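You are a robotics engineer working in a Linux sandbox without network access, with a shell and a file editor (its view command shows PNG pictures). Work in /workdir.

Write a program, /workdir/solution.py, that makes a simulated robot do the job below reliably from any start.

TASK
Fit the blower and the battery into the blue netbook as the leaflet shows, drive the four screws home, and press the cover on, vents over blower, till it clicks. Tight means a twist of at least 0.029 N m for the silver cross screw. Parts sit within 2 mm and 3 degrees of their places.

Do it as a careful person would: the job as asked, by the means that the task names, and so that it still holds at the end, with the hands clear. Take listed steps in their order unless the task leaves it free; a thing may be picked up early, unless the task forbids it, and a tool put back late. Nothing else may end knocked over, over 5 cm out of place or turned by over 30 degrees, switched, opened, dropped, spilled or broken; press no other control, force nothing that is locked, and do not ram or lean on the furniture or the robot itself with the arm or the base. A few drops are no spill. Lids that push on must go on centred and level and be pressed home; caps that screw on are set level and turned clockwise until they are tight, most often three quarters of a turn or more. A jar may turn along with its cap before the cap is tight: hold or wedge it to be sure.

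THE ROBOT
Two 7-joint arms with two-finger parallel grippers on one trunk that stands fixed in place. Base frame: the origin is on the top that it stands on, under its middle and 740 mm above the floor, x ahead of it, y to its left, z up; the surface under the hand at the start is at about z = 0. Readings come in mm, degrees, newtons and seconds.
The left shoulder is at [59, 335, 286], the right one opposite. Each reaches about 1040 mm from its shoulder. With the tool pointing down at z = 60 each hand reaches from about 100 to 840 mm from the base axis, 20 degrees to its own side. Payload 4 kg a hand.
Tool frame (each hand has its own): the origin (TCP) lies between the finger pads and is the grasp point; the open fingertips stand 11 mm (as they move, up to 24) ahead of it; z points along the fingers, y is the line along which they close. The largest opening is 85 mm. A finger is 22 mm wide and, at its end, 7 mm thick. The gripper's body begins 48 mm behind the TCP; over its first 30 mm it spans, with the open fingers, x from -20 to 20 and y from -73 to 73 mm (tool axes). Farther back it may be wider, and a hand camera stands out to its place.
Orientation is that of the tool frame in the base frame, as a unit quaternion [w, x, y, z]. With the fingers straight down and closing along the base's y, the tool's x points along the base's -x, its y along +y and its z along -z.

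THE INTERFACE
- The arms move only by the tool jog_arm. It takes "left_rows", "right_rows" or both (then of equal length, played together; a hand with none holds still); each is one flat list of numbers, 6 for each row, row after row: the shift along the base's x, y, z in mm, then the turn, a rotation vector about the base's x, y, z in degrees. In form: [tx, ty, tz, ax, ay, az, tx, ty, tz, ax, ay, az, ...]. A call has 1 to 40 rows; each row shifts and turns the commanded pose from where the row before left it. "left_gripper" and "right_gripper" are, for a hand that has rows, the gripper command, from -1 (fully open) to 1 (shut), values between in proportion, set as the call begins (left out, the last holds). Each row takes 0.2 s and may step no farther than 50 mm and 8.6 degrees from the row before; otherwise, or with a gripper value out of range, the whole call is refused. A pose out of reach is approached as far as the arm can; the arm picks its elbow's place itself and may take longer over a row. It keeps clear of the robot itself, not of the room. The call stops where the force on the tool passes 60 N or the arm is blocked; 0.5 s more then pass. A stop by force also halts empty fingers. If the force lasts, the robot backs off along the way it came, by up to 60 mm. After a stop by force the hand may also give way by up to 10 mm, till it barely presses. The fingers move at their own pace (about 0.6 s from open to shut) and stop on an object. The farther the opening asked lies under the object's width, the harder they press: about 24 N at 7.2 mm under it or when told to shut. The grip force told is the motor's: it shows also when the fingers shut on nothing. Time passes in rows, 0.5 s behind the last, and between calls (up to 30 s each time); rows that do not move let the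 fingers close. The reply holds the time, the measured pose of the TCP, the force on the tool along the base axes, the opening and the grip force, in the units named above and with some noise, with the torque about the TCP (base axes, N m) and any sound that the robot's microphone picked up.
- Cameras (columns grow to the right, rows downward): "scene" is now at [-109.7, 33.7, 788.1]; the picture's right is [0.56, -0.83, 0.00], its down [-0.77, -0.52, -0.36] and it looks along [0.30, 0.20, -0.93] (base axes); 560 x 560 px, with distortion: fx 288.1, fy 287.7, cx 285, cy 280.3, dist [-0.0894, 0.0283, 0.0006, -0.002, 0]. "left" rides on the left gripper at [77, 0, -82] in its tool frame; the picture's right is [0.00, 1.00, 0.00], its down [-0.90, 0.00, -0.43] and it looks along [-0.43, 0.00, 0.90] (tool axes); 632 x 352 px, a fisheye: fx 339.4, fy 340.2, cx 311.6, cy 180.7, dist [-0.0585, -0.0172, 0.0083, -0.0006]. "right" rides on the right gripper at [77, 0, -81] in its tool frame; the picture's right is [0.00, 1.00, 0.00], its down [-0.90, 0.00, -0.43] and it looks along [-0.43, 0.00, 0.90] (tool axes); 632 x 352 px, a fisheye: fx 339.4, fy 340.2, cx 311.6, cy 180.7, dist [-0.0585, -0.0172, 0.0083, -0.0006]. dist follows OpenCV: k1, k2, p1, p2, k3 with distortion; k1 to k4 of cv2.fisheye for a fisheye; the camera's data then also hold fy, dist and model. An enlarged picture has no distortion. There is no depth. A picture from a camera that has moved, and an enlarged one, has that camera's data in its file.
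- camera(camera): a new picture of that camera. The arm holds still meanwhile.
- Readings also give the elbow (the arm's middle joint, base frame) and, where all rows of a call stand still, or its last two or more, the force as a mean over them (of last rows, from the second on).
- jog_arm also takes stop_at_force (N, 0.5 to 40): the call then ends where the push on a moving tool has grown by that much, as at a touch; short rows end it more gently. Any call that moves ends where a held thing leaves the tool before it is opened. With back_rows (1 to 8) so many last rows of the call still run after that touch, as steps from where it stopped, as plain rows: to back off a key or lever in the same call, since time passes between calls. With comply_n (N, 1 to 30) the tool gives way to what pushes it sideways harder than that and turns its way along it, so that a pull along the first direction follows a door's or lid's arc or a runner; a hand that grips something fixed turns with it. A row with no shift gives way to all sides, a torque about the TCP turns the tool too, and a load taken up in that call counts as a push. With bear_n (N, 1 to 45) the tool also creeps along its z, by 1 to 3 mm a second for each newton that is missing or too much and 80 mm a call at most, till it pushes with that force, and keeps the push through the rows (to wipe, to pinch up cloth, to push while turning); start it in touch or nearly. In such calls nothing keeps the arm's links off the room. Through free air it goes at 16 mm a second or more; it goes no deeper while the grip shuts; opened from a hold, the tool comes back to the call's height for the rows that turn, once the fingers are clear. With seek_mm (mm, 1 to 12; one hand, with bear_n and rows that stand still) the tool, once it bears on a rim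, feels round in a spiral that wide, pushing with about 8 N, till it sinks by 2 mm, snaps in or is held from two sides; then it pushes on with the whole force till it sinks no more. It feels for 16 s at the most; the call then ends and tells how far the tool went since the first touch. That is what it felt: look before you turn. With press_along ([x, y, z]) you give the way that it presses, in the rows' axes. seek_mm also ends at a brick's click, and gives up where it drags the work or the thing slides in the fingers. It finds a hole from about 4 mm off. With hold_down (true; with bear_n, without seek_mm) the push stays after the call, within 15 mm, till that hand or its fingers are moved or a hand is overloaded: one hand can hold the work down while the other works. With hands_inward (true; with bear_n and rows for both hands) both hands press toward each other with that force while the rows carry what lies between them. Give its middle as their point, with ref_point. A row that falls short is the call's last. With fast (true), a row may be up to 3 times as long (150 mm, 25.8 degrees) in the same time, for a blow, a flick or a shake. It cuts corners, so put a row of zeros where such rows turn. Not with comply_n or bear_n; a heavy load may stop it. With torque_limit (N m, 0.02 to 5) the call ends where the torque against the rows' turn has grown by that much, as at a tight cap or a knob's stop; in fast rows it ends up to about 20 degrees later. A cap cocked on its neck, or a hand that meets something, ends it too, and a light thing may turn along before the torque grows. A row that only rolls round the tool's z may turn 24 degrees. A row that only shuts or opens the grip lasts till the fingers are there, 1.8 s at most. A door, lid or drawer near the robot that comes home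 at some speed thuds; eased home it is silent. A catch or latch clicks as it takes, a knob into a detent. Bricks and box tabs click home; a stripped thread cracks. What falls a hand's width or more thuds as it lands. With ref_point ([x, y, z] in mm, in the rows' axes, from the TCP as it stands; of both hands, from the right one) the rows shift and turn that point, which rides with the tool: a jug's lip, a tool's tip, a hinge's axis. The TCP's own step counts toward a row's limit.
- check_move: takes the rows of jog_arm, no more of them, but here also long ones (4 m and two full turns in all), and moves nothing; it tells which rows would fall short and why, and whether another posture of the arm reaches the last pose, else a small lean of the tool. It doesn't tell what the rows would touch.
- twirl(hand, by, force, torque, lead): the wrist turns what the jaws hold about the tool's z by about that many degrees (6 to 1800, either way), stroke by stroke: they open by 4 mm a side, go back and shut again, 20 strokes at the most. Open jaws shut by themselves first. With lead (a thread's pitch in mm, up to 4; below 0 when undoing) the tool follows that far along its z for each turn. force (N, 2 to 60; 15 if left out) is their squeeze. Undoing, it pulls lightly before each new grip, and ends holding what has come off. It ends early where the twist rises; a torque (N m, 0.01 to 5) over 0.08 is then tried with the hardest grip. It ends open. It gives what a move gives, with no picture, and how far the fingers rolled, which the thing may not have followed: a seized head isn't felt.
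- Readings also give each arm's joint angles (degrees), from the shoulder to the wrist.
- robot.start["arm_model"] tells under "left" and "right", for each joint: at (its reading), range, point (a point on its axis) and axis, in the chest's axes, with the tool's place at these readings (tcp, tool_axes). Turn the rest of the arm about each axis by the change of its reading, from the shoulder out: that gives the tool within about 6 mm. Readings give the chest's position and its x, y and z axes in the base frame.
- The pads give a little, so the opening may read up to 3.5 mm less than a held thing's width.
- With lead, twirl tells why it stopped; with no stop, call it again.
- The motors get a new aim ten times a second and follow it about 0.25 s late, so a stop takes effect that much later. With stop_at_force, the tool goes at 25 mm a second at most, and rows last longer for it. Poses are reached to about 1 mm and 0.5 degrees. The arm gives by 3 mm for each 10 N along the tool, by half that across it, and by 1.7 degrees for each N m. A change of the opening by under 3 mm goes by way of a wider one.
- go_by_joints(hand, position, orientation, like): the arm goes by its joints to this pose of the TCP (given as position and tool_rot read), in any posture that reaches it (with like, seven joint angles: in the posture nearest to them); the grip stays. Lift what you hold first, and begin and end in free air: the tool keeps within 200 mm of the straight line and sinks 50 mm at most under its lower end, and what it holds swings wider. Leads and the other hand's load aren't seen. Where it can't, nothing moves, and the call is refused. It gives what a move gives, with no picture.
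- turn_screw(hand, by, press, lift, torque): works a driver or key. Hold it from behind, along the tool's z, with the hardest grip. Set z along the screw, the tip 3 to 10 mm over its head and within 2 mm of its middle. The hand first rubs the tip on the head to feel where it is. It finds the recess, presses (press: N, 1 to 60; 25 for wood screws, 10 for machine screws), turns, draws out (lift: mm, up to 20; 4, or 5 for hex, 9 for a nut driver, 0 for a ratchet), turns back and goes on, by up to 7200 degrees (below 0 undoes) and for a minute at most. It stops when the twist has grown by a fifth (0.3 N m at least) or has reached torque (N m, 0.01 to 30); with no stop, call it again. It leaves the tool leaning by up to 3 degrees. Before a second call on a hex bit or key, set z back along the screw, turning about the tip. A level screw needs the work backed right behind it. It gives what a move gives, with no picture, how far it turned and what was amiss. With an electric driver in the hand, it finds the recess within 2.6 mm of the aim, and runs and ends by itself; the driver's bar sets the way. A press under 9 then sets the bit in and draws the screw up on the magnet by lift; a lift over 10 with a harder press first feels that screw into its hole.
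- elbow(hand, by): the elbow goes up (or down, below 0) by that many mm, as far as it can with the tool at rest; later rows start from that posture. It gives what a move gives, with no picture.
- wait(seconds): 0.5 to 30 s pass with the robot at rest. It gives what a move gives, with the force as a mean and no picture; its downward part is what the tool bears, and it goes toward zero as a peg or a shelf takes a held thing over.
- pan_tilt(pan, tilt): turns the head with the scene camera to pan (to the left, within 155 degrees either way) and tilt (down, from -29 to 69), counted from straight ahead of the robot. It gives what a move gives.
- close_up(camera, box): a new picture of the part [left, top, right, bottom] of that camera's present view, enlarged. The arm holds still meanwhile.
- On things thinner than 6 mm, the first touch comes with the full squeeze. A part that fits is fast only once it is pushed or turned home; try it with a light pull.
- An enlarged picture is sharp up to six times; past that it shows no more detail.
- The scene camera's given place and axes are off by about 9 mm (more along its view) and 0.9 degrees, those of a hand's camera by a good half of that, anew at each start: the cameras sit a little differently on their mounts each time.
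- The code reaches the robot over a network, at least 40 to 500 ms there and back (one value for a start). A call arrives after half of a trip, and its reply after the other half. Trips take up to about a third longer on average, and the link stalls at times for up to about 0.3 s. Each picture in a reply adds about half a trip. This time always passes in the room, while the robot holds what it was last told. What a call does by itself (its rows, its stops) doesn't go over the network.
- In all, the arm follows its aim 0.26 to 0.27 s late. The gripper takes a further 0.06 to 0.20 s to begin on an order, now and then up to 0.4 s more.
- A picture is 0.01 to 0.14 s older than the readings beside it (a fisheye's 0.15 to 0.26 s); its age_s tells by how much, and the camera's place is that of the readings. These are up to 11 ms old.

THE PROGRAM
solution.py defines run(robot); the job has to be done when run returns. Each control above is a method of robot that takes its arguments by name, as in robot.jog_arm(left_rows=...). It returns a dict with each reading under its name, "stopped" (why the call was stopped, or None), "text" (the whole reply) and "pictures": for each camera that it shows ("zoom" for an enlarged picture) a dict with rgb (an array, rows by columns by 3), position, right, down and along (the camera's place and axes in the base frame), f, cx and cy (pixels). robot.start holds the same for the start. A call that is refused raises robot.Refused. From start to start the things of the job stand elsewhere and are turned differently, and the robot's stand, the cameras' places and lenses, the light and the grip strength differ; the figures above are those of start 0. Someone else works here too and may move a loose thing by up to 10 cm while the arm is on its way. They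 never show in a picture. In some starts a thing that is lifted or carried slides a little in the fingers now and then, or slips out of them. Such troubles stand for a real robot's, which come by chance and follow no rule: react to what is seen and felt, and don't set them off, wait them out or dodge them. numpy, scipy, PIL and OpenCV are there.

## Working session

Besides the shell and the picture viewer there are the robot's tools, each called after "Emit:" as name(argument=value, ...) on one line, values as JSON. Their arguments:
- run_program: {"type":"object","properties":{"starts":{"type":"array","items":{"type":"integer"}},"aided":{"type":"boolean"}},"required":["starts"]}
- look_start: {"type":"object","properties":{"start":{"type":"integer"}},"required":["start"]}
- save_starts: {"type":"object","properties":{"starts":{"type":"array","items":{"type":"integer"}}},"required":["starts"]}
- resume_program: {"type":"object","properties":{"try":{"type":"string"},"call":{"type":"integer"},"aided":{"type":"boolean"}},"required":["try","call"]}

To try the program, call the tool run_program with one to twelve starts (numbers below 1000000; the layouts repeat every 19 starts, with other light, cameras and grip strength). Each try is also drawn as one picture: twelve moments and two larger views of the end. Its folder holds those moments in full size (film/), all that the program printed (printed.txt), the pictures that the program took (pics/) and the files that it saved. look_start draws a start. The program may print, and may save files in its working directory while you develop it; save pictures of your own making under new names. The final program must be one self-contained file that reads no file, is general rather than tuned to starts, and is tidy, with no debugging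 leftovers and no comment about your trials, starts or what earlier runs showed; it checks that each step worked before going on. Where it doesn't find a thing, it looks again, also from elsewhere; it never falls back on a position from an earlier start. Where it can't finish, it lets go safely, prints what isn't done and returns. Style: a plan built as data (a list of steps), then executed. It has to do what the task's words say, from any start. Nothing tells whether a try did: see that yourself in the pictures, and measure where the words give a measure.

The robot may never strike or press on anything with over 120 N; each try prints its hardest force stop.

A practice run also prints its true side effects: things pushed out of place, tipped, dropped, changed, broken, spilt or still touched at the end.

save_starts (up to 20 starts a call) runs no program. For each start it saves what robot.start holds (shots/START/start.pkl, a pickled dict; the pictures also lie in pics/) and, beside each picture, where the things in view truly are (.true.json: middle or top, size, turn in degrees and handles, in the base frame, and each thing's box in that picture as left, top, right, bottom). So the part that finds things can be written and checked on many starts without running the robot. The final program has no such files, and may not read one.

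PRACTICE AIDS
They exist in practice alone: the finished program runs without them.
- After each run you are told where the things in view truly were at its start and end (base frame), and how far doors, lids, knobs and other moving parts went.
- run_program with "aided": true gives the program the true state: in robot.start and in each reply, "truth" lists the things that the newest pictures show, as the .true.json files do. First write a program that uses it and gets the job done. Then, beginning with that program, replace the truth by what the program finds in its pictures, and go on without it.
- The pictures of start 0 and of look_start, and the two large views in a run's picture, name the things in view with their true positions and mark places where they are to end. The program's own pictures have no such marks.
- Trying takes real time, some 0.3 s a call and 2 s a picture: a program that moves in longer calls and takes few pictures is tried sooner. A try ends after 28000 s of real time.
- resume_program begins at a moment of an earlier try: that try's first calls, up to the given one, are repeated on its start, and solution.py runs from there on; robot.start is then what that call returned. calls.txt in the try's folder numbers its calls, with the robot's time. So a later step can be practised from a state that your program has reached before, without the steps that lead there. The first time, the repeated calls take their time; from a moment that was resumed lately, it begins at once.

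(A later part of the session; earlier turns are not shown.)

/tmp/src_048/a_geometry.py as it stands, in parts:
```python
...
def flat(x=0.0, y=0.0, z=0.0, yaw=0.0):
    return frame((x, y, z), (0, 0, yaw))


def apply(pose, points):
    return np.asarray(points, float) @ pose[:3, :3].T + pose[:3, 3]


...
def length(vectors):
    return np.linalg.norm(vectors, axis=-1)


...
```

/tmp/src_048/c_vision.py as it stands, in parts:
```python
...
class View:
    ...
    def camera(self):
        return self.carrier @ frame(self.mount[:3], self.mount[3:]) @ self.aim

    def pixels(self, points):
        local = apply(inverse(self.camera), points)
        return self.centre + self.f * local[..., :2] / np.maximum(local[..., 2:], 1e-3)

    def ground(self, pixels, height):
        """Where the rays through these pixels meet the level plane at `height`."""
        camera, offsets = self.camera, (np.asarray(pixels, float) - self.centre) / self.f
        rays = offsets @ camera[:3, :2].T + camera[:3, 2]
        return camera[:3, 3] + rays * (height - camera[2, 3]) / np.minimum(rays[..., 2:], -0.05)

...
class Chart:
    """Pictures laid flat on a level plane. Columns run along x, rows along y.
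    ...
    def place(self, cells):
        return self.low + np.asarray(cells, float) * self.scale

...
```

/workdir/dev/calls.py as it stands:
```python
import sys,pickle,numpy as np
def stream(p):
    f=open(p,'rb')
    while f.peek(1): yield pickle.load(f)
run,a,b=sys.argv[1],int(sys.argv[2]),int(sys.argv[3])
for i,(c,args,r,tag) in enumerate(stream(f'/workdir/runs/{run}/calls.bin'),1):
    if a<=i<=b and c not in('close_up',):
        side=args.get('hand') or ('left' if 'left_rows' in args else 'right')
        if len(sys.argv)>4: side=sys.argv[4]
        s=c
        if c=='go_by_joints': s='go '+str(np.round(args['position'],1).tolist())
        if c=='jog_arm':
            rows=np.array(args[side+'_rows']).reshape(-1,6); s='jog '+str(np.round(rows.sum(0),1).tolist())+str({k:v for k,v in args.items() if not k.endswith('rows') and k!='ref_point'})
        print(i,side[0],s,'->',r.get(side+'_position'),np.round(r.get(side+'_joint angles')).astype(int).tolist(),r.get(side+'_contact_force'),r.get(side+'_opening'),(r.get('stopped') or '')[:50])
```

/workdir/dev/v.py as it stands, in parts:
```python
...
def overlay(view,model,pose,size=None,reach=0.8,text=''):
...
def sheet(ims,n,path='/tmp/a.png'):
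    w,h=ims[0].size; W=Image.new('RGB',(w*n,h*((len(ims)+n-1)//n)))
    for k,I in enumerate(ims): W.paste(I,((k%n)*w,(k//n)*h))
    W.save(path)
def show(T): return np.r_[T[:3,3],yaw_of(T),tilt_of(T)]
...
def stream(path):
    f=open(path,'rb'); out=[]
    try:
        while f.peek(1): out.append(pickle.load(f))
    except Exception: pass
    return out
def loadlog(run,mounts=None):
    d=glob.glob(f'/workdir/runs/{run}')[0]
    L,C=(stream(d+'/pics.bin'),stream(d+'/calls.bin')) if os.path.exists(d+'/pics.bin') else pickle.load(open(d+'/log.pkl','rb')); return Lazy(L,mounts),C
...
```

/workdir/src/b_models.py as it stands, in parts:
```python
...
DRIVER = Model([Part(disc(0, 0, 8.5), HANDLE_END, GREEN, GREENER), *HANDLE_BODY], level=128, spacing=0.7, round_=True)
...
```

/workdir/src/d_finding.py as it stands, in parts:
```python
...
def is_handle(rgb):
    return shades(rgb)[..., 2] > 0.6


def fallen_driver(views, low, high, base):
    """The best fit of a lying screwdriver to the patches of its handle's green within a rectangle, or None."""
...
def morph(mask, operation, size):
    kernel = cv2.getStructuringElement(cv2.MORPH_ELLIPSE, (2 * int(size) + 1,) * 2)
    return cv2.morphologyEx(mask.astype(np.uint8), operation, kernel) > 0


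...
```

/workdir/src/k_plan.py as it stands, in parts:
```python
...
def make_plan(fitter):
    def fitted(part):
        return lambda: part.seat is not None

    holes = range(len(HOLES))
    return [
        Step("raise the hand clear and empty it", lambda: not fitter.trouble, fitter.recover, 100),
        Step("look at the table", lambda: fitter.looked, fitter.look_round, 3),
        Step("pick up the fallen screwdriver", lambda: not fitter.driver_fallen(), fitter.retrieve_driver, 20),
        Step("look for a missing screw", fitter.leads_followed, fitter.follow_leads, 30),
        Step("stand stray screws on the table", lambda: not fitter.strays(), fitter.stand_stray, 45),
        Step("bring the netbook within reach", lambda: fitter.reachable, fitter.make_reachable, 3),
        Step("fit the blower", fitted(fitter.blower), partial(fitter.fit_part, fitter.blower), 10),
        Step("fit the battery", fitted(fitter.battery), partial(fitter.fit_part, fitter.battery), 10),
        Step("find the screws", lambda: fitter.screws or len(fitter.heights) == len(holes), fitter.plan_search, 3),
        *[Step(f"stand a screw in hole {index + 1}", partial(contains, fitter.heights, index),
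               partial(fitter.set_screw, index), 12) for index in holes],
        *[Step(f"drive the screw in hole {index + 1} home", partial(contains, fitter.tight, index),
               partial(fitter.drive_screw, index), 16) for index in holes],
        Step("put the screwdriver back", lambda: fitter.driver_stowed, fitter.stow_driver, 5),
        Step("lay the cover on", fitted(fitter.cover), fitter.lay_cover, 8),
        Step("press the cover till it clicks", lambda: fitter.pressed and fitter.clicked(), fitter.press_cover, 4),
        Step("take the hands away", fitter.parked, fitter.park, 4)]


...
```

```bash
cd /workdir/dev; cat > t1.py <<'E'
from v import *
for run,p in (('056_start127',(176,58)),('056_start135',(191,356)),('056_start133',(224,307)),('056_start138',(175,257))):
    L=stream(f'/workdir/runs/{run}/pics.bin'); last=None; out=[]
    for d in L:
        for t in d['truth'] or []:
            if 'silver' in t['name'] and length(np.array(t['centre'][:2])-p)<6:
                k=(tuple(t['centre']),t['yaw'],t.get('tilt'))
                if k!=last: out.append((d['t'],k)); full=t
                last=k
    print(run,out)
print(full)
C=stream('/workdir/runs/056_start133/calls.bin')
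for i,(c,args,r,tag) in enumerate(C,1):
    if c=='twirl': print(i,r['t'],r['right_position'],r['right_torque'],r['stopped'],r['text'].splitlines()[-2:])
C=stream('/workdir/runs/056_start127/calls.bin')
for i,(c,args,r,tag) in enumerate(C,1):
    if c=='twirl': print(i,r['t'],r['left_position'],r['left_torque'],r['stopped'],r['text'].splitlines()[-2:])
E
python3 t1.py | cut -c1-900; grep -h "heard" ../runs/056_start127/trace.txt | head
```

```text
056_start127 [(305.1, ((175.0, 56.0, 47.0), -54.0, 2)), (312.0, ((176.0, 59.0, 27.0), -54.0, 2)), (322.0, ((175.0, 56.0, 21.0), -54.0, 0)), (584.6, ((175.0, 57.0, 21.0), -53.0, 0)), (743.8, ((175.0, 57.0, 21.0), -52.0, 0)), (915.2, ((176.0, 57.0, 21.0), -52.0, 0)), (1252.2, ((176.0, 58.0, 21.0), -53.0, 0)), (1421.3, ((177.0, 58.0, 21.0), -53.0, 0))]
056_start135 [(263.6, ((193.0, 358.0, 47.0), 75.0, 1)), (270.1, ((190.0, 354.0, 26.0), 75.0, 1)), (286.9, ((193.0, 357.0, 21.0), 76.0, 0)), (956.2, ((192.0, 356.0, 46.0), 52.0, 0)), (963.8, ((188.0, 358.0, 26.0), 52.0, 0)), (973.3, ((192.0, 356.0, 21.0), 52.0, 0)), (1190.1, ((191.0, 356.0, 21.0), 55.0, 0)), (1411.7, ((190.0, 356.0, 21.0), 55.0, 0))]
056_start133 [(273.4, ((225.0, 307.0, 46.0), 72.0, 1)), (951.4, ((223.0, 306.0, 46.0), 51.0, 1)), (958.8, ((220.0, 303.0, 26.0), 50.0, 1)), (974.4, ((223.0, 307.0, 21.0), 52.0, 0)), (1459.2, ((224.0, 307.0, 21.0), 46.0, 0))]
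056_start138 [(273.6, ((175.0, 258.0, 46.0), -72.0, 0)), (283.5, ((177.0, 254.0, 26.0), -72.0, 1)), (293.8, ((175.0, 257.0, 21.0), -71.0, 0)), (1088.0, ((175.0, 257.0, 46.0), 94.0, 0)), (1094.6, ((176.0, 254.0, 27.0), 94.0, 0)), (1105.1, ((174.0, 257.0, 21.0), 97.0, 0))]
{'name': 'silver cross screw', 'centre': [174.0, 257.0, 21.0], 'size': [7.0, 7.0, 12.0], 'yaw': 97.0, 'tilt': 0, 'foot_top_z': [15.0, 27.0]}
707 1327.4 [223.9, 306.3, 47.0] [0.06, 0.01, 0.01] None ['fingers rolled: -360.0', 'strokes: 4']
709 1368.2 [223.8, 307.1, 47.3] [-0.02, -0.01, -0.02] None ['fingers rolled: -360.0', 'strokes: 4']
711 1409.9 [223.1, 307.0, 48.0] [-0.01, -0.03, 0.02] None ['fingers rolled: -360.0', 'strokes: 4']
713 1451.7 [223.3, 306.9, 48.5] [0.02, 0.0, 0.0] None ['fingers rolled: -360.0', 'strokes: 4']
728 1513.2 [223.8, 306.3, 46.9] [-0.02, -0.04, 0.02] None ['fingers rolled: -360.0', 'strokes: 4']
730 1554.3 [223.8, 306.8, 47.9] [0.0, 0.02, 0.01] None ['fingers rolled: -360.0', 'strokes: 4']
732 1595.8 [223.9, 306.8, 47.9] [-0.01, -0.02, -0.01] None ['fingers rolled: -360.0', 'strokes: 4']
734 1647.9 [223.9, 306.4, 53.4] [0.0, -0.03, 0.02] it has come off its thread and is still held ['strokes: 5', 'stopped: it has come off its thread and is still held']
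272 468.2 [175.1, 56.5, 47.2] [0.01, -0.01, 0.04] None ['fingers rolled: -360.0', 'strokes: 3']
274 505.8 [175.0, 56.6, 47.2] [0.0, -0.01, 0.02] None ['fingers rolled: -360.0', 'strokes: 4']
276 535.9 [174.9, 56.9, 47.1] [0.0, -0.01, 0.02] it turns too hard, or the strokes slip, at about 0.09 N m ['strokes: 4', 'stopped: it turns too hard, or the strokes slip, at about 0.09 N m']
278 575.9 [175.5, 57.6, 47.4] [-0.01, 0.01, 0.05] None ['fingers rolled: -360.0', 'strokes: 4']
293 627.5 [175.1, 57.4, 47.2] [-0.03, 0.01, 0.01] None ['fingers rolled: -360.0', 'strokes: 3']
295 664.1 [175.4, 57.3, 47.2] [0.01, 0.0, 0.02] None ['fingers rolled: -360.0', 'strokes: 3']
297 700.4 [175.0, 57.7, 47.2] [-0.01, -0.02, 0.01] None ['fingers rolled: -360.0', 'strokes: 3']
299 737.0 [175.3, 57.5, 47.2] [-0.03, 0.03, -0.03] None ['fingers rolled: -360.0', 'strokes: 3']
314 797.4 [176.1, 57.9, 47.2] [-0.01, -0.03, -0.01] None ['fingers rolled: -360.0', 'strokes: 3']
316 834.1 [175.6, 56.9, 47.2] [-0.02, 0.0, 0.0] None ['fingers rolled: -360.0', 'strokes: 3']
318 870.7 [175.6, 56.8, 47.5] [0.02, -0.02, 0.01] None ['fingers rolled: -360.0', 'strokes: 3']
320 909.0 [175.3, 56.6, 47.5] [0.01, 0.0, 0.0] None ['fingers rolled: -360.0', 'strokes: 3']
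336 969.0 [175.9, 57.7, 47.4] [-0.01, 0.01, -0.01] None ['fingers rolled: -360.0', 'strokes: 3']
338 1006.0 [176.0, 57.7, 47.4] [-0.01, 0.02, 0.0] None ['fingers rolled: -360.0', 'strokes: 3']
340 1042.2 [175.7, 56.9, 47.2] [-0.01, -0.03, -0.01] None ['fingers rolled: -360.0', 'strokes: 3']
342 1078.8 [175.4, 56.5, 47.2] [-0.01, 0.01, -0.02] None ['fingers rolled: -360.0', 'strokes: 3']
357 1136.8 [176.2, 57.3, 47.3] [0.0, 0.0, 0.01] None ['fingers rolled: -360.0', 'strokes: 3']
359 1173.0 [176.3, 57.8, 47.3] [0.02, 0.02, 0.01] None ['fingers rolled: -360.0', 'strokes: 3']
361 1209.3 [176.2, 57.9, 47.2] [0.0, 0.01, 0.02] None ['fingers rolled: -360.0', 'strokes: 3']
363 1245.9 [175.8, 58.5, 47.0] [0.02, 0.04, -0.01] None ['fingers rolled: -360.0', 'strokes: 3']
378 1304.9 [176.4, 57.8, 47.1] [0.0, 0.02, 0.0] None ['fingers rolled: -360.0', 'strokes: 3']
380 1341.7 [176.5, 57.7, 47.1] [0.0, -0.01, 0.02] None ['fingers rolled: -360.0', 'strokes: 3']
382 1378.3 [176.6, 58.7, 47.3] [0.0, 0.01, 0.04] None ['fingers rolled: -360.0', 'strokes: 3']
384 1415.0 [176.9, 57.9, 47.3] [-0.04, 0.02, 0.0] None ['fingers rolled: -360.0', 'strokes: 3']
401 1476.8 [176.2, 58.9, 47.2] [0.01, -0.04, -0.02] None ['fingers rolled: -360.0', 'strokes: 3']
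403 1513.1 [176.1, 57.9, 47.2] [-0.03, -0.02, 0.0] None ['fingers rolled: -360.0', 'strokes: 3']
405 1549.9 [175.9, 58.4, 47.2] [0.0, 0.0, -0.01] None ['fingers rolled: -360.0', 'strokes: 3']
407 1586.2 [175.9, 58.3, 47.2] [0.02, 0.01, -0.02] None ['fingers rolled: -360.0', 'strokes: 3']
```

```bash
cd /workdir; for s in 121 126 128 130 131; do echo == $s; grep "STEP\|TROUBLE\|CRASH\|COCK\|standing_driver\|fallen_driver\|push_out\|take screwdriver.*False" runs/056_start$s/trace.txt | grep -v "raise the hand\|test drop')" | sed 's/| screws.*//; s/\.0\([],)]\)/\1/g; s/STEP [0-9]* drop test/D/; s/pick up the fallen screwdriver/PU/; s/fallen_driver -> Fit.*/fd+/; s/fallen_driver -> None/fd-/; s/^\[\([0-9]*\) p[0-9]* t[0-9]*\] */\1:/' | awk '/:D$/{f=1} f' | cut -c1-150 | tr '\n' ' ' | sed 's/ \([0-9]*:D\) /\n\1 /g' | cut -c1-700; echo; done
```

```text
== 121
58:D 94:STEP 4 PU  97:fd+ 100:fd+ 103:fd+ 106:fd+ 128:fd+
156:D 169:STEP 7 PU  172:fd+ 175:fd+ 178:fd+
217:D 233:COCK 209 5 19 242:standing_driver -> None 242:TROUBLE Trouble('the screwdriver is not in its foot') at check_foot < recover 242:STEP 11 PU  245:fd- 248:fd+ 251:fd- 254:fd+ 257:fd- 260:fd+ 264:fd- 267:fd+ 267:TROUBLE Trouble('the screwdriver is not in sight') at locate < sight < retrieve_driver 267:STEP 13 PU  270:fd- 273:fd+ 276:fd- 279:fd+ 282:fd- 285:fd+ 289:fd- 292:fd+ 292:TROUBLE Trouble('the screwdriver is not in sight') at locate < sight < retrieve_driver 292:STEP 15 PU  295:fd- 298:fd- 333:fd- 337:fd- 340:fd- 375:fd- 379:fd- 382:fd+ 386:fd- 389:fd+ 389:TROUBLE Trouble('the screwdriver is not in sight') at locate < sight < retrieve_driver 389:STEP 17 PU  392:fd- 395:fd+ 398:f

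== 126
58:D 99:COCK 154 12 28 108:standing_driver -> None 108:TROUBLE Trouble('the screwdriver is not in its foot') at check_foot < recover 108:STEP 5 PU  111:fd+ 114:fd+ 117:fd+
146:D 162:COCK 166 12 22 171:standing_driver -> None 171:TROUBLE Trouble('the screwdriver is not in its foot') at check_foot < recover 171:STEP 9 PU  174:fd+ 177:fd+ 180:fd+ 194:TROUBLE Trouble('the held thing slipped out of the fingers') at command < _cmded < go < hop < hop < travel < face < face < view_of < locate < stow 196:STEP 11 PU  199:fd+ 202:fd+ 205:fd+
231:D 245:STEP 14 PU  248:fd+ 251:fd+ 254:fd+
281:D 298:COCK 256 13 26 307:standing_driver -> [2.4, 10.8, 19.6, -102.4, 29.6] 307:STEP 17 PU  313:standing_driver -> [1.5, 11.2, 19.8, -97.6, 30.4] 319:standing_driver -> [1.5, 11.2, 19.8, -97.8, 30.5]
360:D 375:take screwdriver -> False 384:take screwdriver -> False 396:take screwdriver -> False 408:take screwdriver -> False 432:COCK 222 13 20 441:standing_driver -> None 441:TROUBLE Trouble('the screwdriver is not in its foot') at check_foot < recover 441:STEP 21 PU  444:fd- 447:fd+ 450:fd+ 456:fd+
481:D 501:COCK 256 9 21 510:standing_driver -> [-0.1, 11.6, 20, -89.7, 31.4] 510:STEP 24 PU  516:standing_driver -> [-0.4, 11.5, 19.9, -88.1, 31.1] 522:standing_driver -> [-0.2, 11.7, 20, -89, 31.7]
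564:D 576:take screwdriver -> False 585:take screwdriver -> False 603:COCK 26 13 26 612:standing_driver -> None 612:TROUBLE Trouble('the screwdriver is not in its foot') at check_foot < recover 612:STEP 28 PU  615:fd- 618:fd+ 621:fd+ 624:fd+ 627:fd+ 642:fd+
685:D 710:COCK 186 6 18 719:standing_driver -> None 719:TROUBLE Trouble('the screwdriver is not in its foot') at check_foot < recover 719:STEP 32 PU  722:fd- 725:fd+ 728:fd+ 731:fd+
760:D 778:COCK 162 8 26 

== 128
59:D 96:STEP 4 PU  99:fd+ 102:fd+ 105:fd+ 113:take screwdriver -> False 116:fd+
143:D 159:STEP 7 PU  162:fd- 165:fd+ 168:fd+ 171:fd+ 174:fd+
201:D 217:COCK 146 14 23 226:standing_driver -> None 226:TROUBLE Trouble('the screwdriver is not in its foot') at check_foot < recover 226:STEP 11 PU  229:fd- 232:fd+ 235:fd+ 238:fd+
266:D 282:COCK 265 12 19 291:standing_driver -> None 291:TROUBLE Trouble('the screwdriver is not in its foot') at check_foot < recover 291:STEP 15 PU  294:fd+ 297:fd+ 303:fd+
331:D 350:COCK 111 6 19 359:standing_driver -> [6.8, -10.4, 20.5, 123.2, 33.9] 359:STEP 18 PU  365:standing_driver -> [6.2, -9.9, 20, 122, 31.6] 371:standing_driver -> [6.3, -9.9, 20, 122.5, 31.6]
404:D 421:COCK 21 13 28 430:standing_driver -> None 430:TROUBLE Trouble('the screwdriver is not in its foot') at check_foot < recover 430:STEP 22 PU  434:fd+ 437:fd+ 440:fd+ 443:fd+
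473:D 489:COCK 151 13 28 504:standing_driver -> None 504:TROUBLE Trouble('the screwdriver is not in its foot') at check_foot < recover 504:STEP 26 PU  507:fd- 510:fd- 546:fd+ 550:fd- 553:fd+ 556:fd- 559:fd- 596:fd- 600:fd- 603:fd- 603:TROUBLE Trouble('the screwdriver is not in sight') at locate < sight < retrieve_driver 603:STEP 28 PU  606:fd- 609:fd+ 612:fd- 615:fd- 651:fd- 655:fd- 658:fd+ 661:fd- 664:fd- 664:TROUBLE Trouble('the screwdriver is not in sight') at locate < sight < retrieve_driver 664:STEP 30 PU  667:fd- 670:fd- 705:fd- 709:fd- 712:fd- 

== 130
71:D 93:COCK 36 10 23 102:standing_driver -> None 102:TROUBLE Trouble('the screwdriver is not in its foot') at check_foot < recover 102:STEP 5 PU  105:fd+ 108:fd+ 111:fd+ 135:fd+ 167:standing_driver -> [0, 0, 6, 0, 0]
167:D 176:standing_driver -> None 176:TROUBLE Trouble('the screwdriver is not in its foot') 176:STEP 8 PU  179:fd- 182:fd- 218:fd+ 222:fd- 225:fd- 264:fd+ 268:fd- 271:fd- 308:fd+ 312:fd- 316:fd+ 316:TROUBLE Trouble('the screwdriver is not in sight') at locate < sight < retrieve_driver 316:STEP 10 PU  319:fd+ 322:fd+
349:D 365:STEP 13 PU  368:fd- 371:fd- 406:fd+ 414:fd+ 417:fd+
446:D 463:COCK 245 13 22 472:standing_driver -> [6.3, 10.2, 20.2, -121.8, 32.7] 472:STEP 16 PU  478:standing_driver -> [5.7, 9.8, 19.8, -120.1, 30.6] 484:standing_driver -> [6.1, 9.4, 19.7, -122.7, 30.2]
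520:D 539:COCK 103 4 18 548:standing_driver -> None 548:TROUBLE Trouble('the screwdriver is not in its foot') at check_foot < recover 548:STEP 20 PU  551:fd- 554:fd+ 557:fd+ 560:fd+
590:D 611:COCK 4 10 29 661:standing_driver -> [-11.1, -1.3, 19.7, 6.8, 30.2] 661:STEP 23 PU  667:standing_driver -> [-11, -1.4, 19.7, 7.2, 29.9] 673:standing_driver -> [-10.8, -1.8, 19.6, 9.2, 29.5] 684:TROUBLE Trouble('the held thing slipped out of the fingers') at command < _cmded < go < hop < nudge < lift < lift_off < take < pick < retrieve_dri 691:standing_driver -> None 691:TROUBLE Trouble('the screwdriver is not in its foot') at check_foot < recover 691:STEP 26 PU  694:fd+ 697:fd+ 700:fd+ 703:fd+ 712:take screwdriver -> False 716:fd+ 719:fd+ 736:fd+
762:D 781:COCK 128 5 27 790:standing_driver -> [7.3, -8, 19.5, 132.3, 29.1] 790:STEP 29 PU  796:standing_driver -> [7.2, -8.5, 19.7, 130.1, 29.9] 802:standing_driver -> [8.3, -7.6, 19.7, 137.6, 30.3]
841:D 860:TROUBLE Trouble('the held thing slipped out of the fingers') 

== 131
58:D 82:COCK 298 7 27 91:standing_driver -> None 91:TROUBLE Trouble('the screwdriver is not in its foot') at check_foot < recover 91:STEP 5 PU  94:fd- 97:fd+ 100:fd- 103:fd+ 106:fd- 109:fd- 144:fd+ 149:fd- 152:fd+ 152:TROUBLE Trouble('the screwdriver is not in sight') at locate < sight < retrieve_driver 152:STEP 7 PU  155:fd- 158:fd+ 161:fd- 164:fd+ 167:fd- 170:fd- 203:fd+ 208:fd- 211:fd+ 211:TROUBLE Trouble('the screwdriver is not in sight') at locate < sight < retrieve_driver 211:STEP 9 PU  214:fd- 217:fd+ 220:fd- 223:fd+ 226:fd- 229:fd- 264:fd+ 269:fd- 272:fd+ 272:TROUBLE Trouble('the screwdriver is not in sight') at locate < sight < retrieve_driver 272:STEP 11 PU  275:fd- 278:fd- 313:fd+
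```

```bash
cd /workdir; for x in "121 236 250" "131 86 98" "128 490 556" "130 160 226"; do set -- $x; echo == $1; awk -F'[][ ]' -v a=$2 -v b=$3 '$2>=a && $2<=b' runs/056_start$1/trace.txt | grep "TRUE green\|TRUE screwdriver\|_driver ->\|TROUBLE\|FOOT" | cut -c1-150; done; grep "TRUE green" runs/056_start128/trace.txt | tail -3; tail -5 runs/056_start131/trace.txt | cut -c1-200
```

```text
== 121
[239 p55 t465]   search FOOT [p54] -> Fit([377.0, -11.9, 0.0, 0.9, 0.0] 0.77 1.00)
[242 p56 t468]   standing_driver -> None
[242 p56 t468] TROUBLE Trouble('the screwdriver is not in its foot') at check_foot < recover
[245 p57 t472]   fallen_driver -> None
[248 p58 t477]   fallen_driver -> Fit([345.5, -38.8, 39.0, -137.9, 0.0] 0.62 1.00)
== 131
[88 p30 t152]   search FOOT [p29] -> Fit([331.5, -49.8, 0.0, 1.4, 0.0] 0.77 1.00)
[91 p31 t156]   standing_driver -> None
[91 p31 t156] TROUBLE Trouble('the screwdriver is not in its foot') at check_foot < recover
[94 p32 t160]   fallen_driver -> None
[97 p33 t165]   fallen_driver -> Fit([341.3, -76.7, 31.2, -70.9, 0.4] 0.62 1.00)
== 128
[490 p103 t1111] TROUBLE Trouble('test drop')
[495 p104 t1117]   search FOOT [p103] -> None
[498 p105 t1122]   search FOOT [p104] -> Fit([313.8, -104.1, 0.0, -3.5, 0.0] 0.82 1.00)
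[501 p106 t1126]   search FOOT [p105] -> Fit([314.0, -103.5, 0.0, -0.5, 0.0] 0.67 1.00)
[504 p107 t1130]   standing_driver -> None
[504 p107 t1130] TROUBLE Trouble('the screwdriver is not in its foot') at check_foot < recover
[504 p107 t1135]    TRUE green cross screwdriver [308.0, -94.0, 79.0] -167.0 30 
[504 p107 t1135]    TRUE screwdriver foot [330.0, -111.0, 20.0] -84.0 0 
[507 p108 t1136]   fallen_driver -> None
[510 p109 t1143]   fallen_driver -> None
[546 p130 t1202]   search FOOT [p109 p110 p111 p112 p113 p114] -> Fit([330.1, -110.4, 0.0, -2.4, 0.0] 0.86 0.92)
[546 p130 t1202]   fallen_driver -> Fit([380.9, 34.2, 8.0, -109.3, 2.1] 0.74 1.00)
[550 p131 t1240]   fallen_driver -> None
[553 p132 t1246]   fallen_driver -> Fit([253.4, -106.1, 16.4, -7.3, 2.7] 0.62 0.75)
[556 p133 t1252]   fallen_driver -> None
== 130
[164 p45 t306]   search FOOT [p44] -> Fit([340.2, 28.5, 0.0, 2.7, 0.0] 0.86 1.00)
[167 p46 t309]   standing_driver -> [0.0, 0.0, 6.0, 0.0, 0.0]
[173 p47 t324]   search FOOT [p46] -> Fit([340.7, 28.4, 0.0, -4.5, 0.0] 0.70 1.00)
[176 p48 t327]   standing_driver -> None
[176 p48 t327] TROUBLE Trouble('the screwdriver is not in its foot')
[179 p49 t331]   fallen_driver -> None
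[182 p50 t335]   fallen_driver -> None
[218 p71 t366]   search FOOT [p50 p51 p52 p53 p54 p55] -> Fit([341.2, 30.3, 0.0, 4.7, 0.0] 0.95 0.94)
[218 p71 t366]   fallen_driver -> Fit([355.5, 39.7, 50.3, -1.7, 16.8] 0.77 1.00)
[222 p72 t400]   fallen_driver -> None
[225 p73 t406]   fallen_driver -> None
[489 p103 t1111]    TRUE green cross screwdriver [292.0, -83.0, 79.0] -108.0 33 
[504 p107 t1135]    TRUE green cross screwdriver [308.0, -94.0, 79.0] -167.0 30 
[603 p157 t1370]    TRUE green cross screwdriver [307.0, -97.0, 80.0] -166.0 29 
[857 p352 t1566]   fallen_driver -> None
[860 p353 t1572]   fallen_driver -> Fit([353.5, -86.9, 27.3, -58.2, 1.1] 0.64 0.99)
[860 p353 t1572] TROUBLE Trouble('the screwdriver is not in sight') at locate < sight < retrieve_driver
[860 p353 t1572] HALT
[860 p353 t1572] END wall 1712 cpu 460 MB 520 {'go_by_joints': (293, 552), 'pan_tilt': (9, 8), 'camera': (9, 8), 'close_up': (353, 361), 'wait': (187, 113), 'jog_arm': (9, 9)}
```

```bash
cd /workdir/dev; cat > t1.py <<'E'
from v import *
ims=[]
for run,i,foot in (('121',55,(377,-11.9)),('131',30,(331.5,-49.8)),('128',106,(314,-103.5)),('130',45,(340.2,28.5)),('130',46,(340.2,28.5)),('130',47,(340.7,28.4))):
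    V,C=loadlog('056_start'+run); v=V[i]; foot=flat(*foot)
    chart = Chart([v], foot[:2, 3] - 90, foot[:2, 3] + 90, DRIVER.level + 8, 1)
    neck = v.ground(v.pixels(apply(foot, (0, 0, 58))), chart.height)[:2]
    handle = chart.place(np.argwhere(morph(is_handle(chart.rgb), cv2.MORPH_OPEN, 1))[:, ::-1])
    fd=fallen_driver([v], foot[:2, 3], foot[:2, 3], 0)
    print(run,i,v.camera[:3,3].round(),length(handle - neck).min(initial=99),length(handle - neck).max(initial=0),fd and (show(fd.pose),fd.score))
    ims.append(overlay(v,None,None,420,text=f'{run} {i}'))
sheet(ims,3)
E
python3 t1.py
```

```text
121 55 [ 281. -106.  296.] 19.596626311930493 38.555335182663384 None
131 30 [ 333. -190.  309.] 12.69083841038346 36.720339288143315 None
128 106 [316.  35. 295.] 11.426748817605175 52.79448871911706 None
130 45 [242. -72. 300.] 0.4081587078425574 62.175925388212754 None
130 46 [344. 115. 242.] 7.441881085453106 19.10534717510096 None
130 47 [309. 161. 297.] 10.298362694389628 46.46722743963725 None
```

View /tmp/a.png

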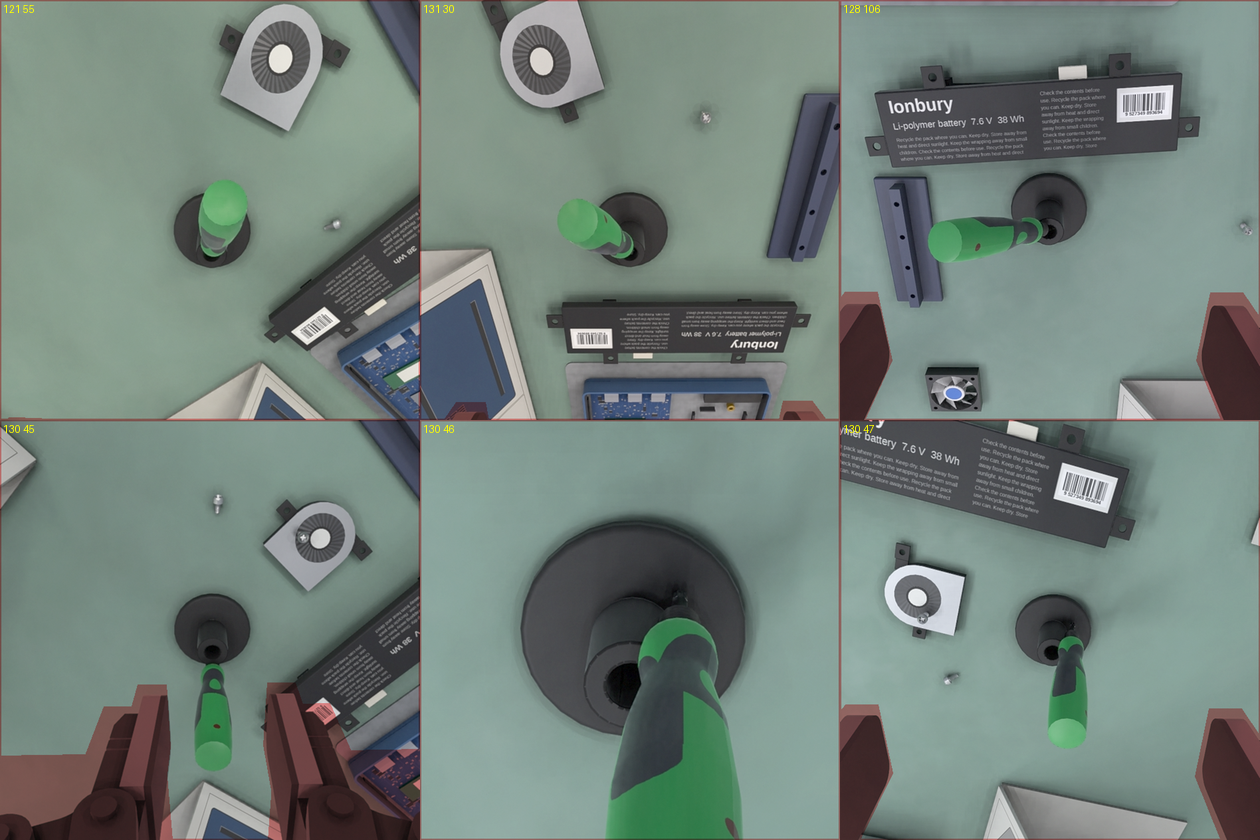

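```bash
cd /workdir; awk -F'[][ ]' '$2>=105 && $2<=168' runs/056_start130/trace.txt | grep -v "best_grasp\|fit_lying" | sed 's/| screws.*//' | cut -c1-210; cd dev; python3 calls.py 056_start130 148 163 | cut -c1-220
```

```text
[105 p34 t171]   fallen_driver -> Fit([442.4, 80.8, 4.4, -153.3, 4.0] 0.62 0.48)
[108 p35 t176]   fallen_driver -> Fit([396.8, 57.4, 9.3, 26.3, 6.6] 0.79 0.97)
[111 p36 t179]   fallen_driver -> Fit([401.6, 58.8, 13.5, 28.0, 7.9] 0.82 0.98)
[118 p37 t195]   search NETBOOK [p36] -> Fit([252.9, 350.7, 0.0, -89.2, 0.0] 0.89 0.94)
[129 p41 t216]   search NETBOOK [p37] -> Fit([252.8, 350.7, 1.6, -89.3, 0.6] 0.94 0.93)
[129 p41 t216]   search NETBOOK [p38] -> Fit([253.9, 354.4, 2.2, -89.2, 0.8] 0.95 1.00)
[129 p41 t216]   search NETBOOK [p39] -> Fit([256.6, 350.4, 1.8, -89.5, 0.9] 0.90 0.84)
[129 p41 t216]   search NETBOOK [p40] -> Fit([256.1, 351.6, 2.0, -89.0, 0.6] 0.95 0.98)
[129 p41 t216]   measure NETBOOK [p37 p38 p39 p40] -> Fit([254.5, 350.8, -0.6, -89.8, 0.0] 0.94 1.00)
[135 p42 t228]   fallen_driver -> Fit([402.5, 60.3, 10.1, 26.3, 8.0] 0.83 1.00)
[136 p42 t230]   jog {'left_gripper': 0.267605633802817} [411.9, 93.6, 87.5, -104.9, 154.9] j3,7 [-2.0, 123.0] open 31.6 [-0.6, 0.1, 0.6] [-0.02, 0.0, 0.01] 
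[139 p42 t243]   lower_fingers screwdriver [424.6, 71.2, 34.0, -153.7, 160.0] -> True
[140 p42 t244]   jog {'left_gripper': 1.0} [424.9, 71.5, 26.6, -153.6, 159.9] j3,7 [-3.0, 141.0] open 20.8 [1.6, 0.8, 2.4] [-0.04, 0.03, 0.0] 
[140 p42 t246]    TRUE green cross screwdriver [404.0, 61.0, 32.0] -64.0 106 
[141 p42 t246]   hold screwdriver [79.8, 0.0, 33.9, 180.0, 102.0] -> None
[141 p42 t247]    TRUE green cross screwdriver [403.0, 61.0, 91.0] -64.0 106 
[142 p42 t247]   take screwdriver -> True
[142 p42 t250]    TRUE green cross screwdriver [340.0, -3.0, 177.0] -81.0 76 
[145 p43 t251]   search FOOT [p42] -> Fit([353.1, 36.1, 0.0, 1.0, 0.0] 0.94 1.00)
[145 p43 t252]    TRUE green cross screwdriver [342.0, -2.0, 189.0] -81.0 76 
[146 p43 t256]    TRUE green cross screwdriver [272.0, 86.0, 100.0] -67.0 66 
[151 p44 t262]   measure LYING_DRIVER [p43] -> Fit([367.4, 43.0, 134.3, -152.6, 107.4] 0.37 0.55)
[151 p44 t262]   measure LYING_DRIVER [p43] -> Fit([363.8, 41.6, 131.6, -154.7, 98.2] 0.40 0.53)
[151 p44 t262]   measure LYING_DRIVER [p43] -> Fit([360.8, 40.0, 124.8, 25.7, 85.7] 0.53 0.54)
[151 p44 t262]   measure LYING_DRIVER [p43] -> Fit([359.3, 39.2, 123.6, 21.8, 81.4] 0.64 0.54)
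[151 p44 t262]   measure LYING_DRIVER [p43] -> Fit([356.2, 38.0, 121.9, 27.6, 76.1] 0.55 0.54)
[151 p44 t262]   measure LYING_DRIVER [p43] -> Fit([353.8, 36.8, 119.8, 29.2, 70.9] 0.74 0.54)
[151 p44 t262]   measure LYING_DRIVER [p43] -> Fit([356.6, 38.1, 121.7, 27.4, 75.5] 0.55 0.54)
[151 p44 t262]   measure LYING_DRIVER [p43] -> Fit([356.6, 38.1, 121.6, 27.6, 75.0] 0.55 0.54)
[151 p44 t262]   measure LYING_DRIVER [p43] -> Fit([353.0, 36.4, 118.7, 30.0, 68.1] 0.76 0.55)
[151 p44 t262]   hold screwdriver [87.6, 0.0, 0.9, 0.6, 80.1] -> None
[151 p44 t262]    !! REFUSED go_by_joints go_by_joints was refused: it found no way there; nothing moved left from [88.0, 58.0, -0.0, 104.0, 60.0, 87.0, 16.0] to [88.0, 75.0, -0.0, 96.0, 64.0, 104.0, 8.0] [340.
[154 p44 t268]   feel [353.1, 36.1, 6.0, 0.0, 0.0] 42 -> 33.22
[154 p44 t276]    TRUE silver cross screw [268.0, -31.0, 3.0] -54.0 75 
[155 p44 t276]   jog {'bear_n': 5, 'press_along': [0, 0, -1], 'seek_mm': 4} [353.2, 37.0, 21.2, 30.3, 3.6] j3,7 [2.0, 9.0] open 20.8 [0.3, -0.3, 1.2] [0.03, -0.04, 0.0] stopped in row 5 (left hand): it sank and
[155 p44 t296]    TRUE silver cross screw [270.0, -36.0, 3.0] -63.0 75 
[156 p44 t296]   jog {'bear_n': 5, 'press_along': [0, 0, -1], 'seek_mm': 2} [344.5, 34.6, 7.9, 33.9, 10.7] j3,7 [-0.0, 11.0] open 20.8 [0.7, 0.0, 1.1] [-0.02, 0.01, 0.03] stopped in row 5 (left hand): it sank a
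[157 p44 t296]   jog {'left_gripper': 0.3004694835680751} [345.4, 33.9, 95.5, 174.2, 90.8] j3,7 [-0.0, 11.0] open 29.9 [0.1, -0.3, 0.4] [0.0, 0.01, -0.01] 
[164 p45 t306]   search FOOT [p44] -> Fit([340.2, 28.5, 0.0, 2.7, 0.0] 0.86 1.00)
[167 p46 t309]   standing_driver -> [0.0, 0.0, 6.0, 0.0, 0.0]
[167 p46 t309] STEP 6 drop test
[167 p46 t309]   driving right [237.8, 290.7, 22.0, 0.0, 0.0] -> Driving(Stance([237.8, 290.7, 128.0, -75.0, 0.0] [74.0, 55.0, 0.0, 52.0, -0.0, 73.0, 31.0] 35) 180)
[167 p46 t309]   driving left [237.8, 290.7, 22.0, 0.0, 0.0] -> Driving(Stance([245.2, 290.7, 127.8, -165.0, 4.0] [11.0, 6.0, 0.0, 142.0, -1.0, 36.0, -25.0] 14) 180)
148 l go [338.8, 27.8, 199.1] -> [338.8, 28.1, 199.5] [88, 51, 0, 105, 60, 90, 21] [0.0, -1.4, 0.2] 20.8 
149 l go [338.8, 27.8, 149.1] -> [339.0, 27.6, 148.8] [88, 58, 0, 104, 60, 87, 16] [-0.4, 0.2, -0.8] 20.8 
150 r wait -> [295.0, -330.4, 1016.5] [1, -25, 0, 45, 1, 60, 44] [0.7, 0.7, -0.3] 84.9 
152 l go [342.9, 28.8, 142.6] -> [342.6, 29.0, 142.7] [88, 66, 0, 100, 62, 96, 12] [0.6, -0.2, -0.2] 20.8 
153 l go [339.5, 27.9, 134.1] -> [339.6, 27.5, 134.5] [88, 75, 0, 96, 64, 104, 8] [0.6, -0.5, -0.5] 20.8 
154 l jog [0.0, 0.0, -45.0, 0.0, 0.0, 0.0]{'stop_at_force': 3} -> [339.6, 27.7, 125.4] [90, 76, 3, 95, 62, 101, 9] [-0.2, 0.0, -0.5] 20.8 stopped in row 11 (left hand): the force on the to
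155 l jog [0.0, 0.0, 0.0, 0.0, 0.0, 0.0]{'bear_n': 5, 'press_along': [0, 0, -1], 'seek_mm': 4} -> [344.4, 31.3, 108.2] [89, 76, 2, 96, 62, 98, 9] [0.3, -0.3, 1.2] 20.8 stopped in row 5 (left hand): it sank and bears ag
156 l jog [0.0, 0.0, 0.0, 0.0, 0.0, 0.0]{'bear_n': 5, 'press_along': [0, 0, -1], 'seek_mm': 2} -> [345.4, 33.9, 95.5] [86, 73, 0, 95, 60, 95, 11] [0.7, 0.0, 1.1] 20.8 stopped in row 5 (left hand): it sank and bears ag
157 l jog [0.0, 0.0, 0.0, 0.0, 0.0, 0.0]{'left_gripper': 0.3004694835680751} -> [345.4, 33.9, 95.5] [86, 73, 0, 95, 60, 95, 11] [0.1, -0.3, 0.4] 29.9 
158 l go [345.4, 33.9, 153.5] -> [345.2, 34.5, 153.8] [86, 65, 0, 99, 61, 97, 14] [-0.6, -0.5, 0.3] 29.9 
159 l go [346.6, 33.9, 239.0] -> [346.6, 34.6, 238.9] [86, 54, 0, 102, 62, 101, 21] [-0.1, 0.0, -0.5] 29.9 
160 l go [341.1, 99.5, 198.3] -> [341.3, 99.1, 198.6] [68, 37, -2, 99, 37, 84, 50] [0.4, 0.1, 0.6] 29.9 
161 l go [353.6, 37.1, 239.0] -> [354.1, 37.1, 239.3] [52, 19, 0, 97, 11, 65, 78] [0.3, 0.0, 0.6] 29.9 
162 l go [353.6, 37.1, 181.2] -> [354.1, 36.9, 180.4] [52, 23, 0, 103, 12, 56, 75] [-0.9, -0.8, -0.3] 29.9 
163 r wait -> [295.0, -330.4, 1016.5] [1, -25, 0, 45, 1, 60, 44] [0.1, -0.5, 0.1] 84.9 
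```

```bash
cd /workdir; wc -l src/*.py; ls; ls dev
```

```text
    97 src/a_geometry.py
   180 src/b_models.py
   247 src/c_vision.py
   274 src/d_finding.py
   121 src/e_arms.py
   370 src/f_motion.py
   184 src/g_things.py
   377 src/h_bench.py
   440 src/i_handling.py
   395 src/j_fitting.py
    58 src/k_plan.py
  2743 total
__pycache__
build.sh
dev
mont.py
pics
runs
shots
solution.py
src
start0
tools_show.py
am3.py
b1.py
b2.py
base.py
c1.py
c2.py
c3.py
c4.py
calls.py
cl.py
d.py
d1.py
d2.py
d3.py
data.py
drops.pkl
dsp.py
e1.py
e10.py
e11.py
e12.py
e13.py
e14.py
e15.py
e16.py
e17.py
e18.py
e2.py
e3.py
e4.py
e5.py
e6.py
e7.py
e8.py
e9.py
g1.py
g10.py
g2.py
g3.py
g4.py
g5.py
g6.py
g7.py
g8.py
g9.py
hooks.py
kin.py
lm.py
m1.py
m2.py
m3.py
mock.py
off.py
pm.py
pv.py
r.py
refine.py
s1.py
s10.py
s2.pkl
s2.py
s3.py
s4.py
s5.py
s6.py
s7.py
s8.py
s9.py
slides.py
strokes.py
t1.py
t10.py
t2.py
t3.py
t4.py
t5.py
t6.py
t7.py
t8.py
t9.py
tr.sh
v.py
w1.py
w2.py
w3.py
x1.py
x2.py
x3.py
```

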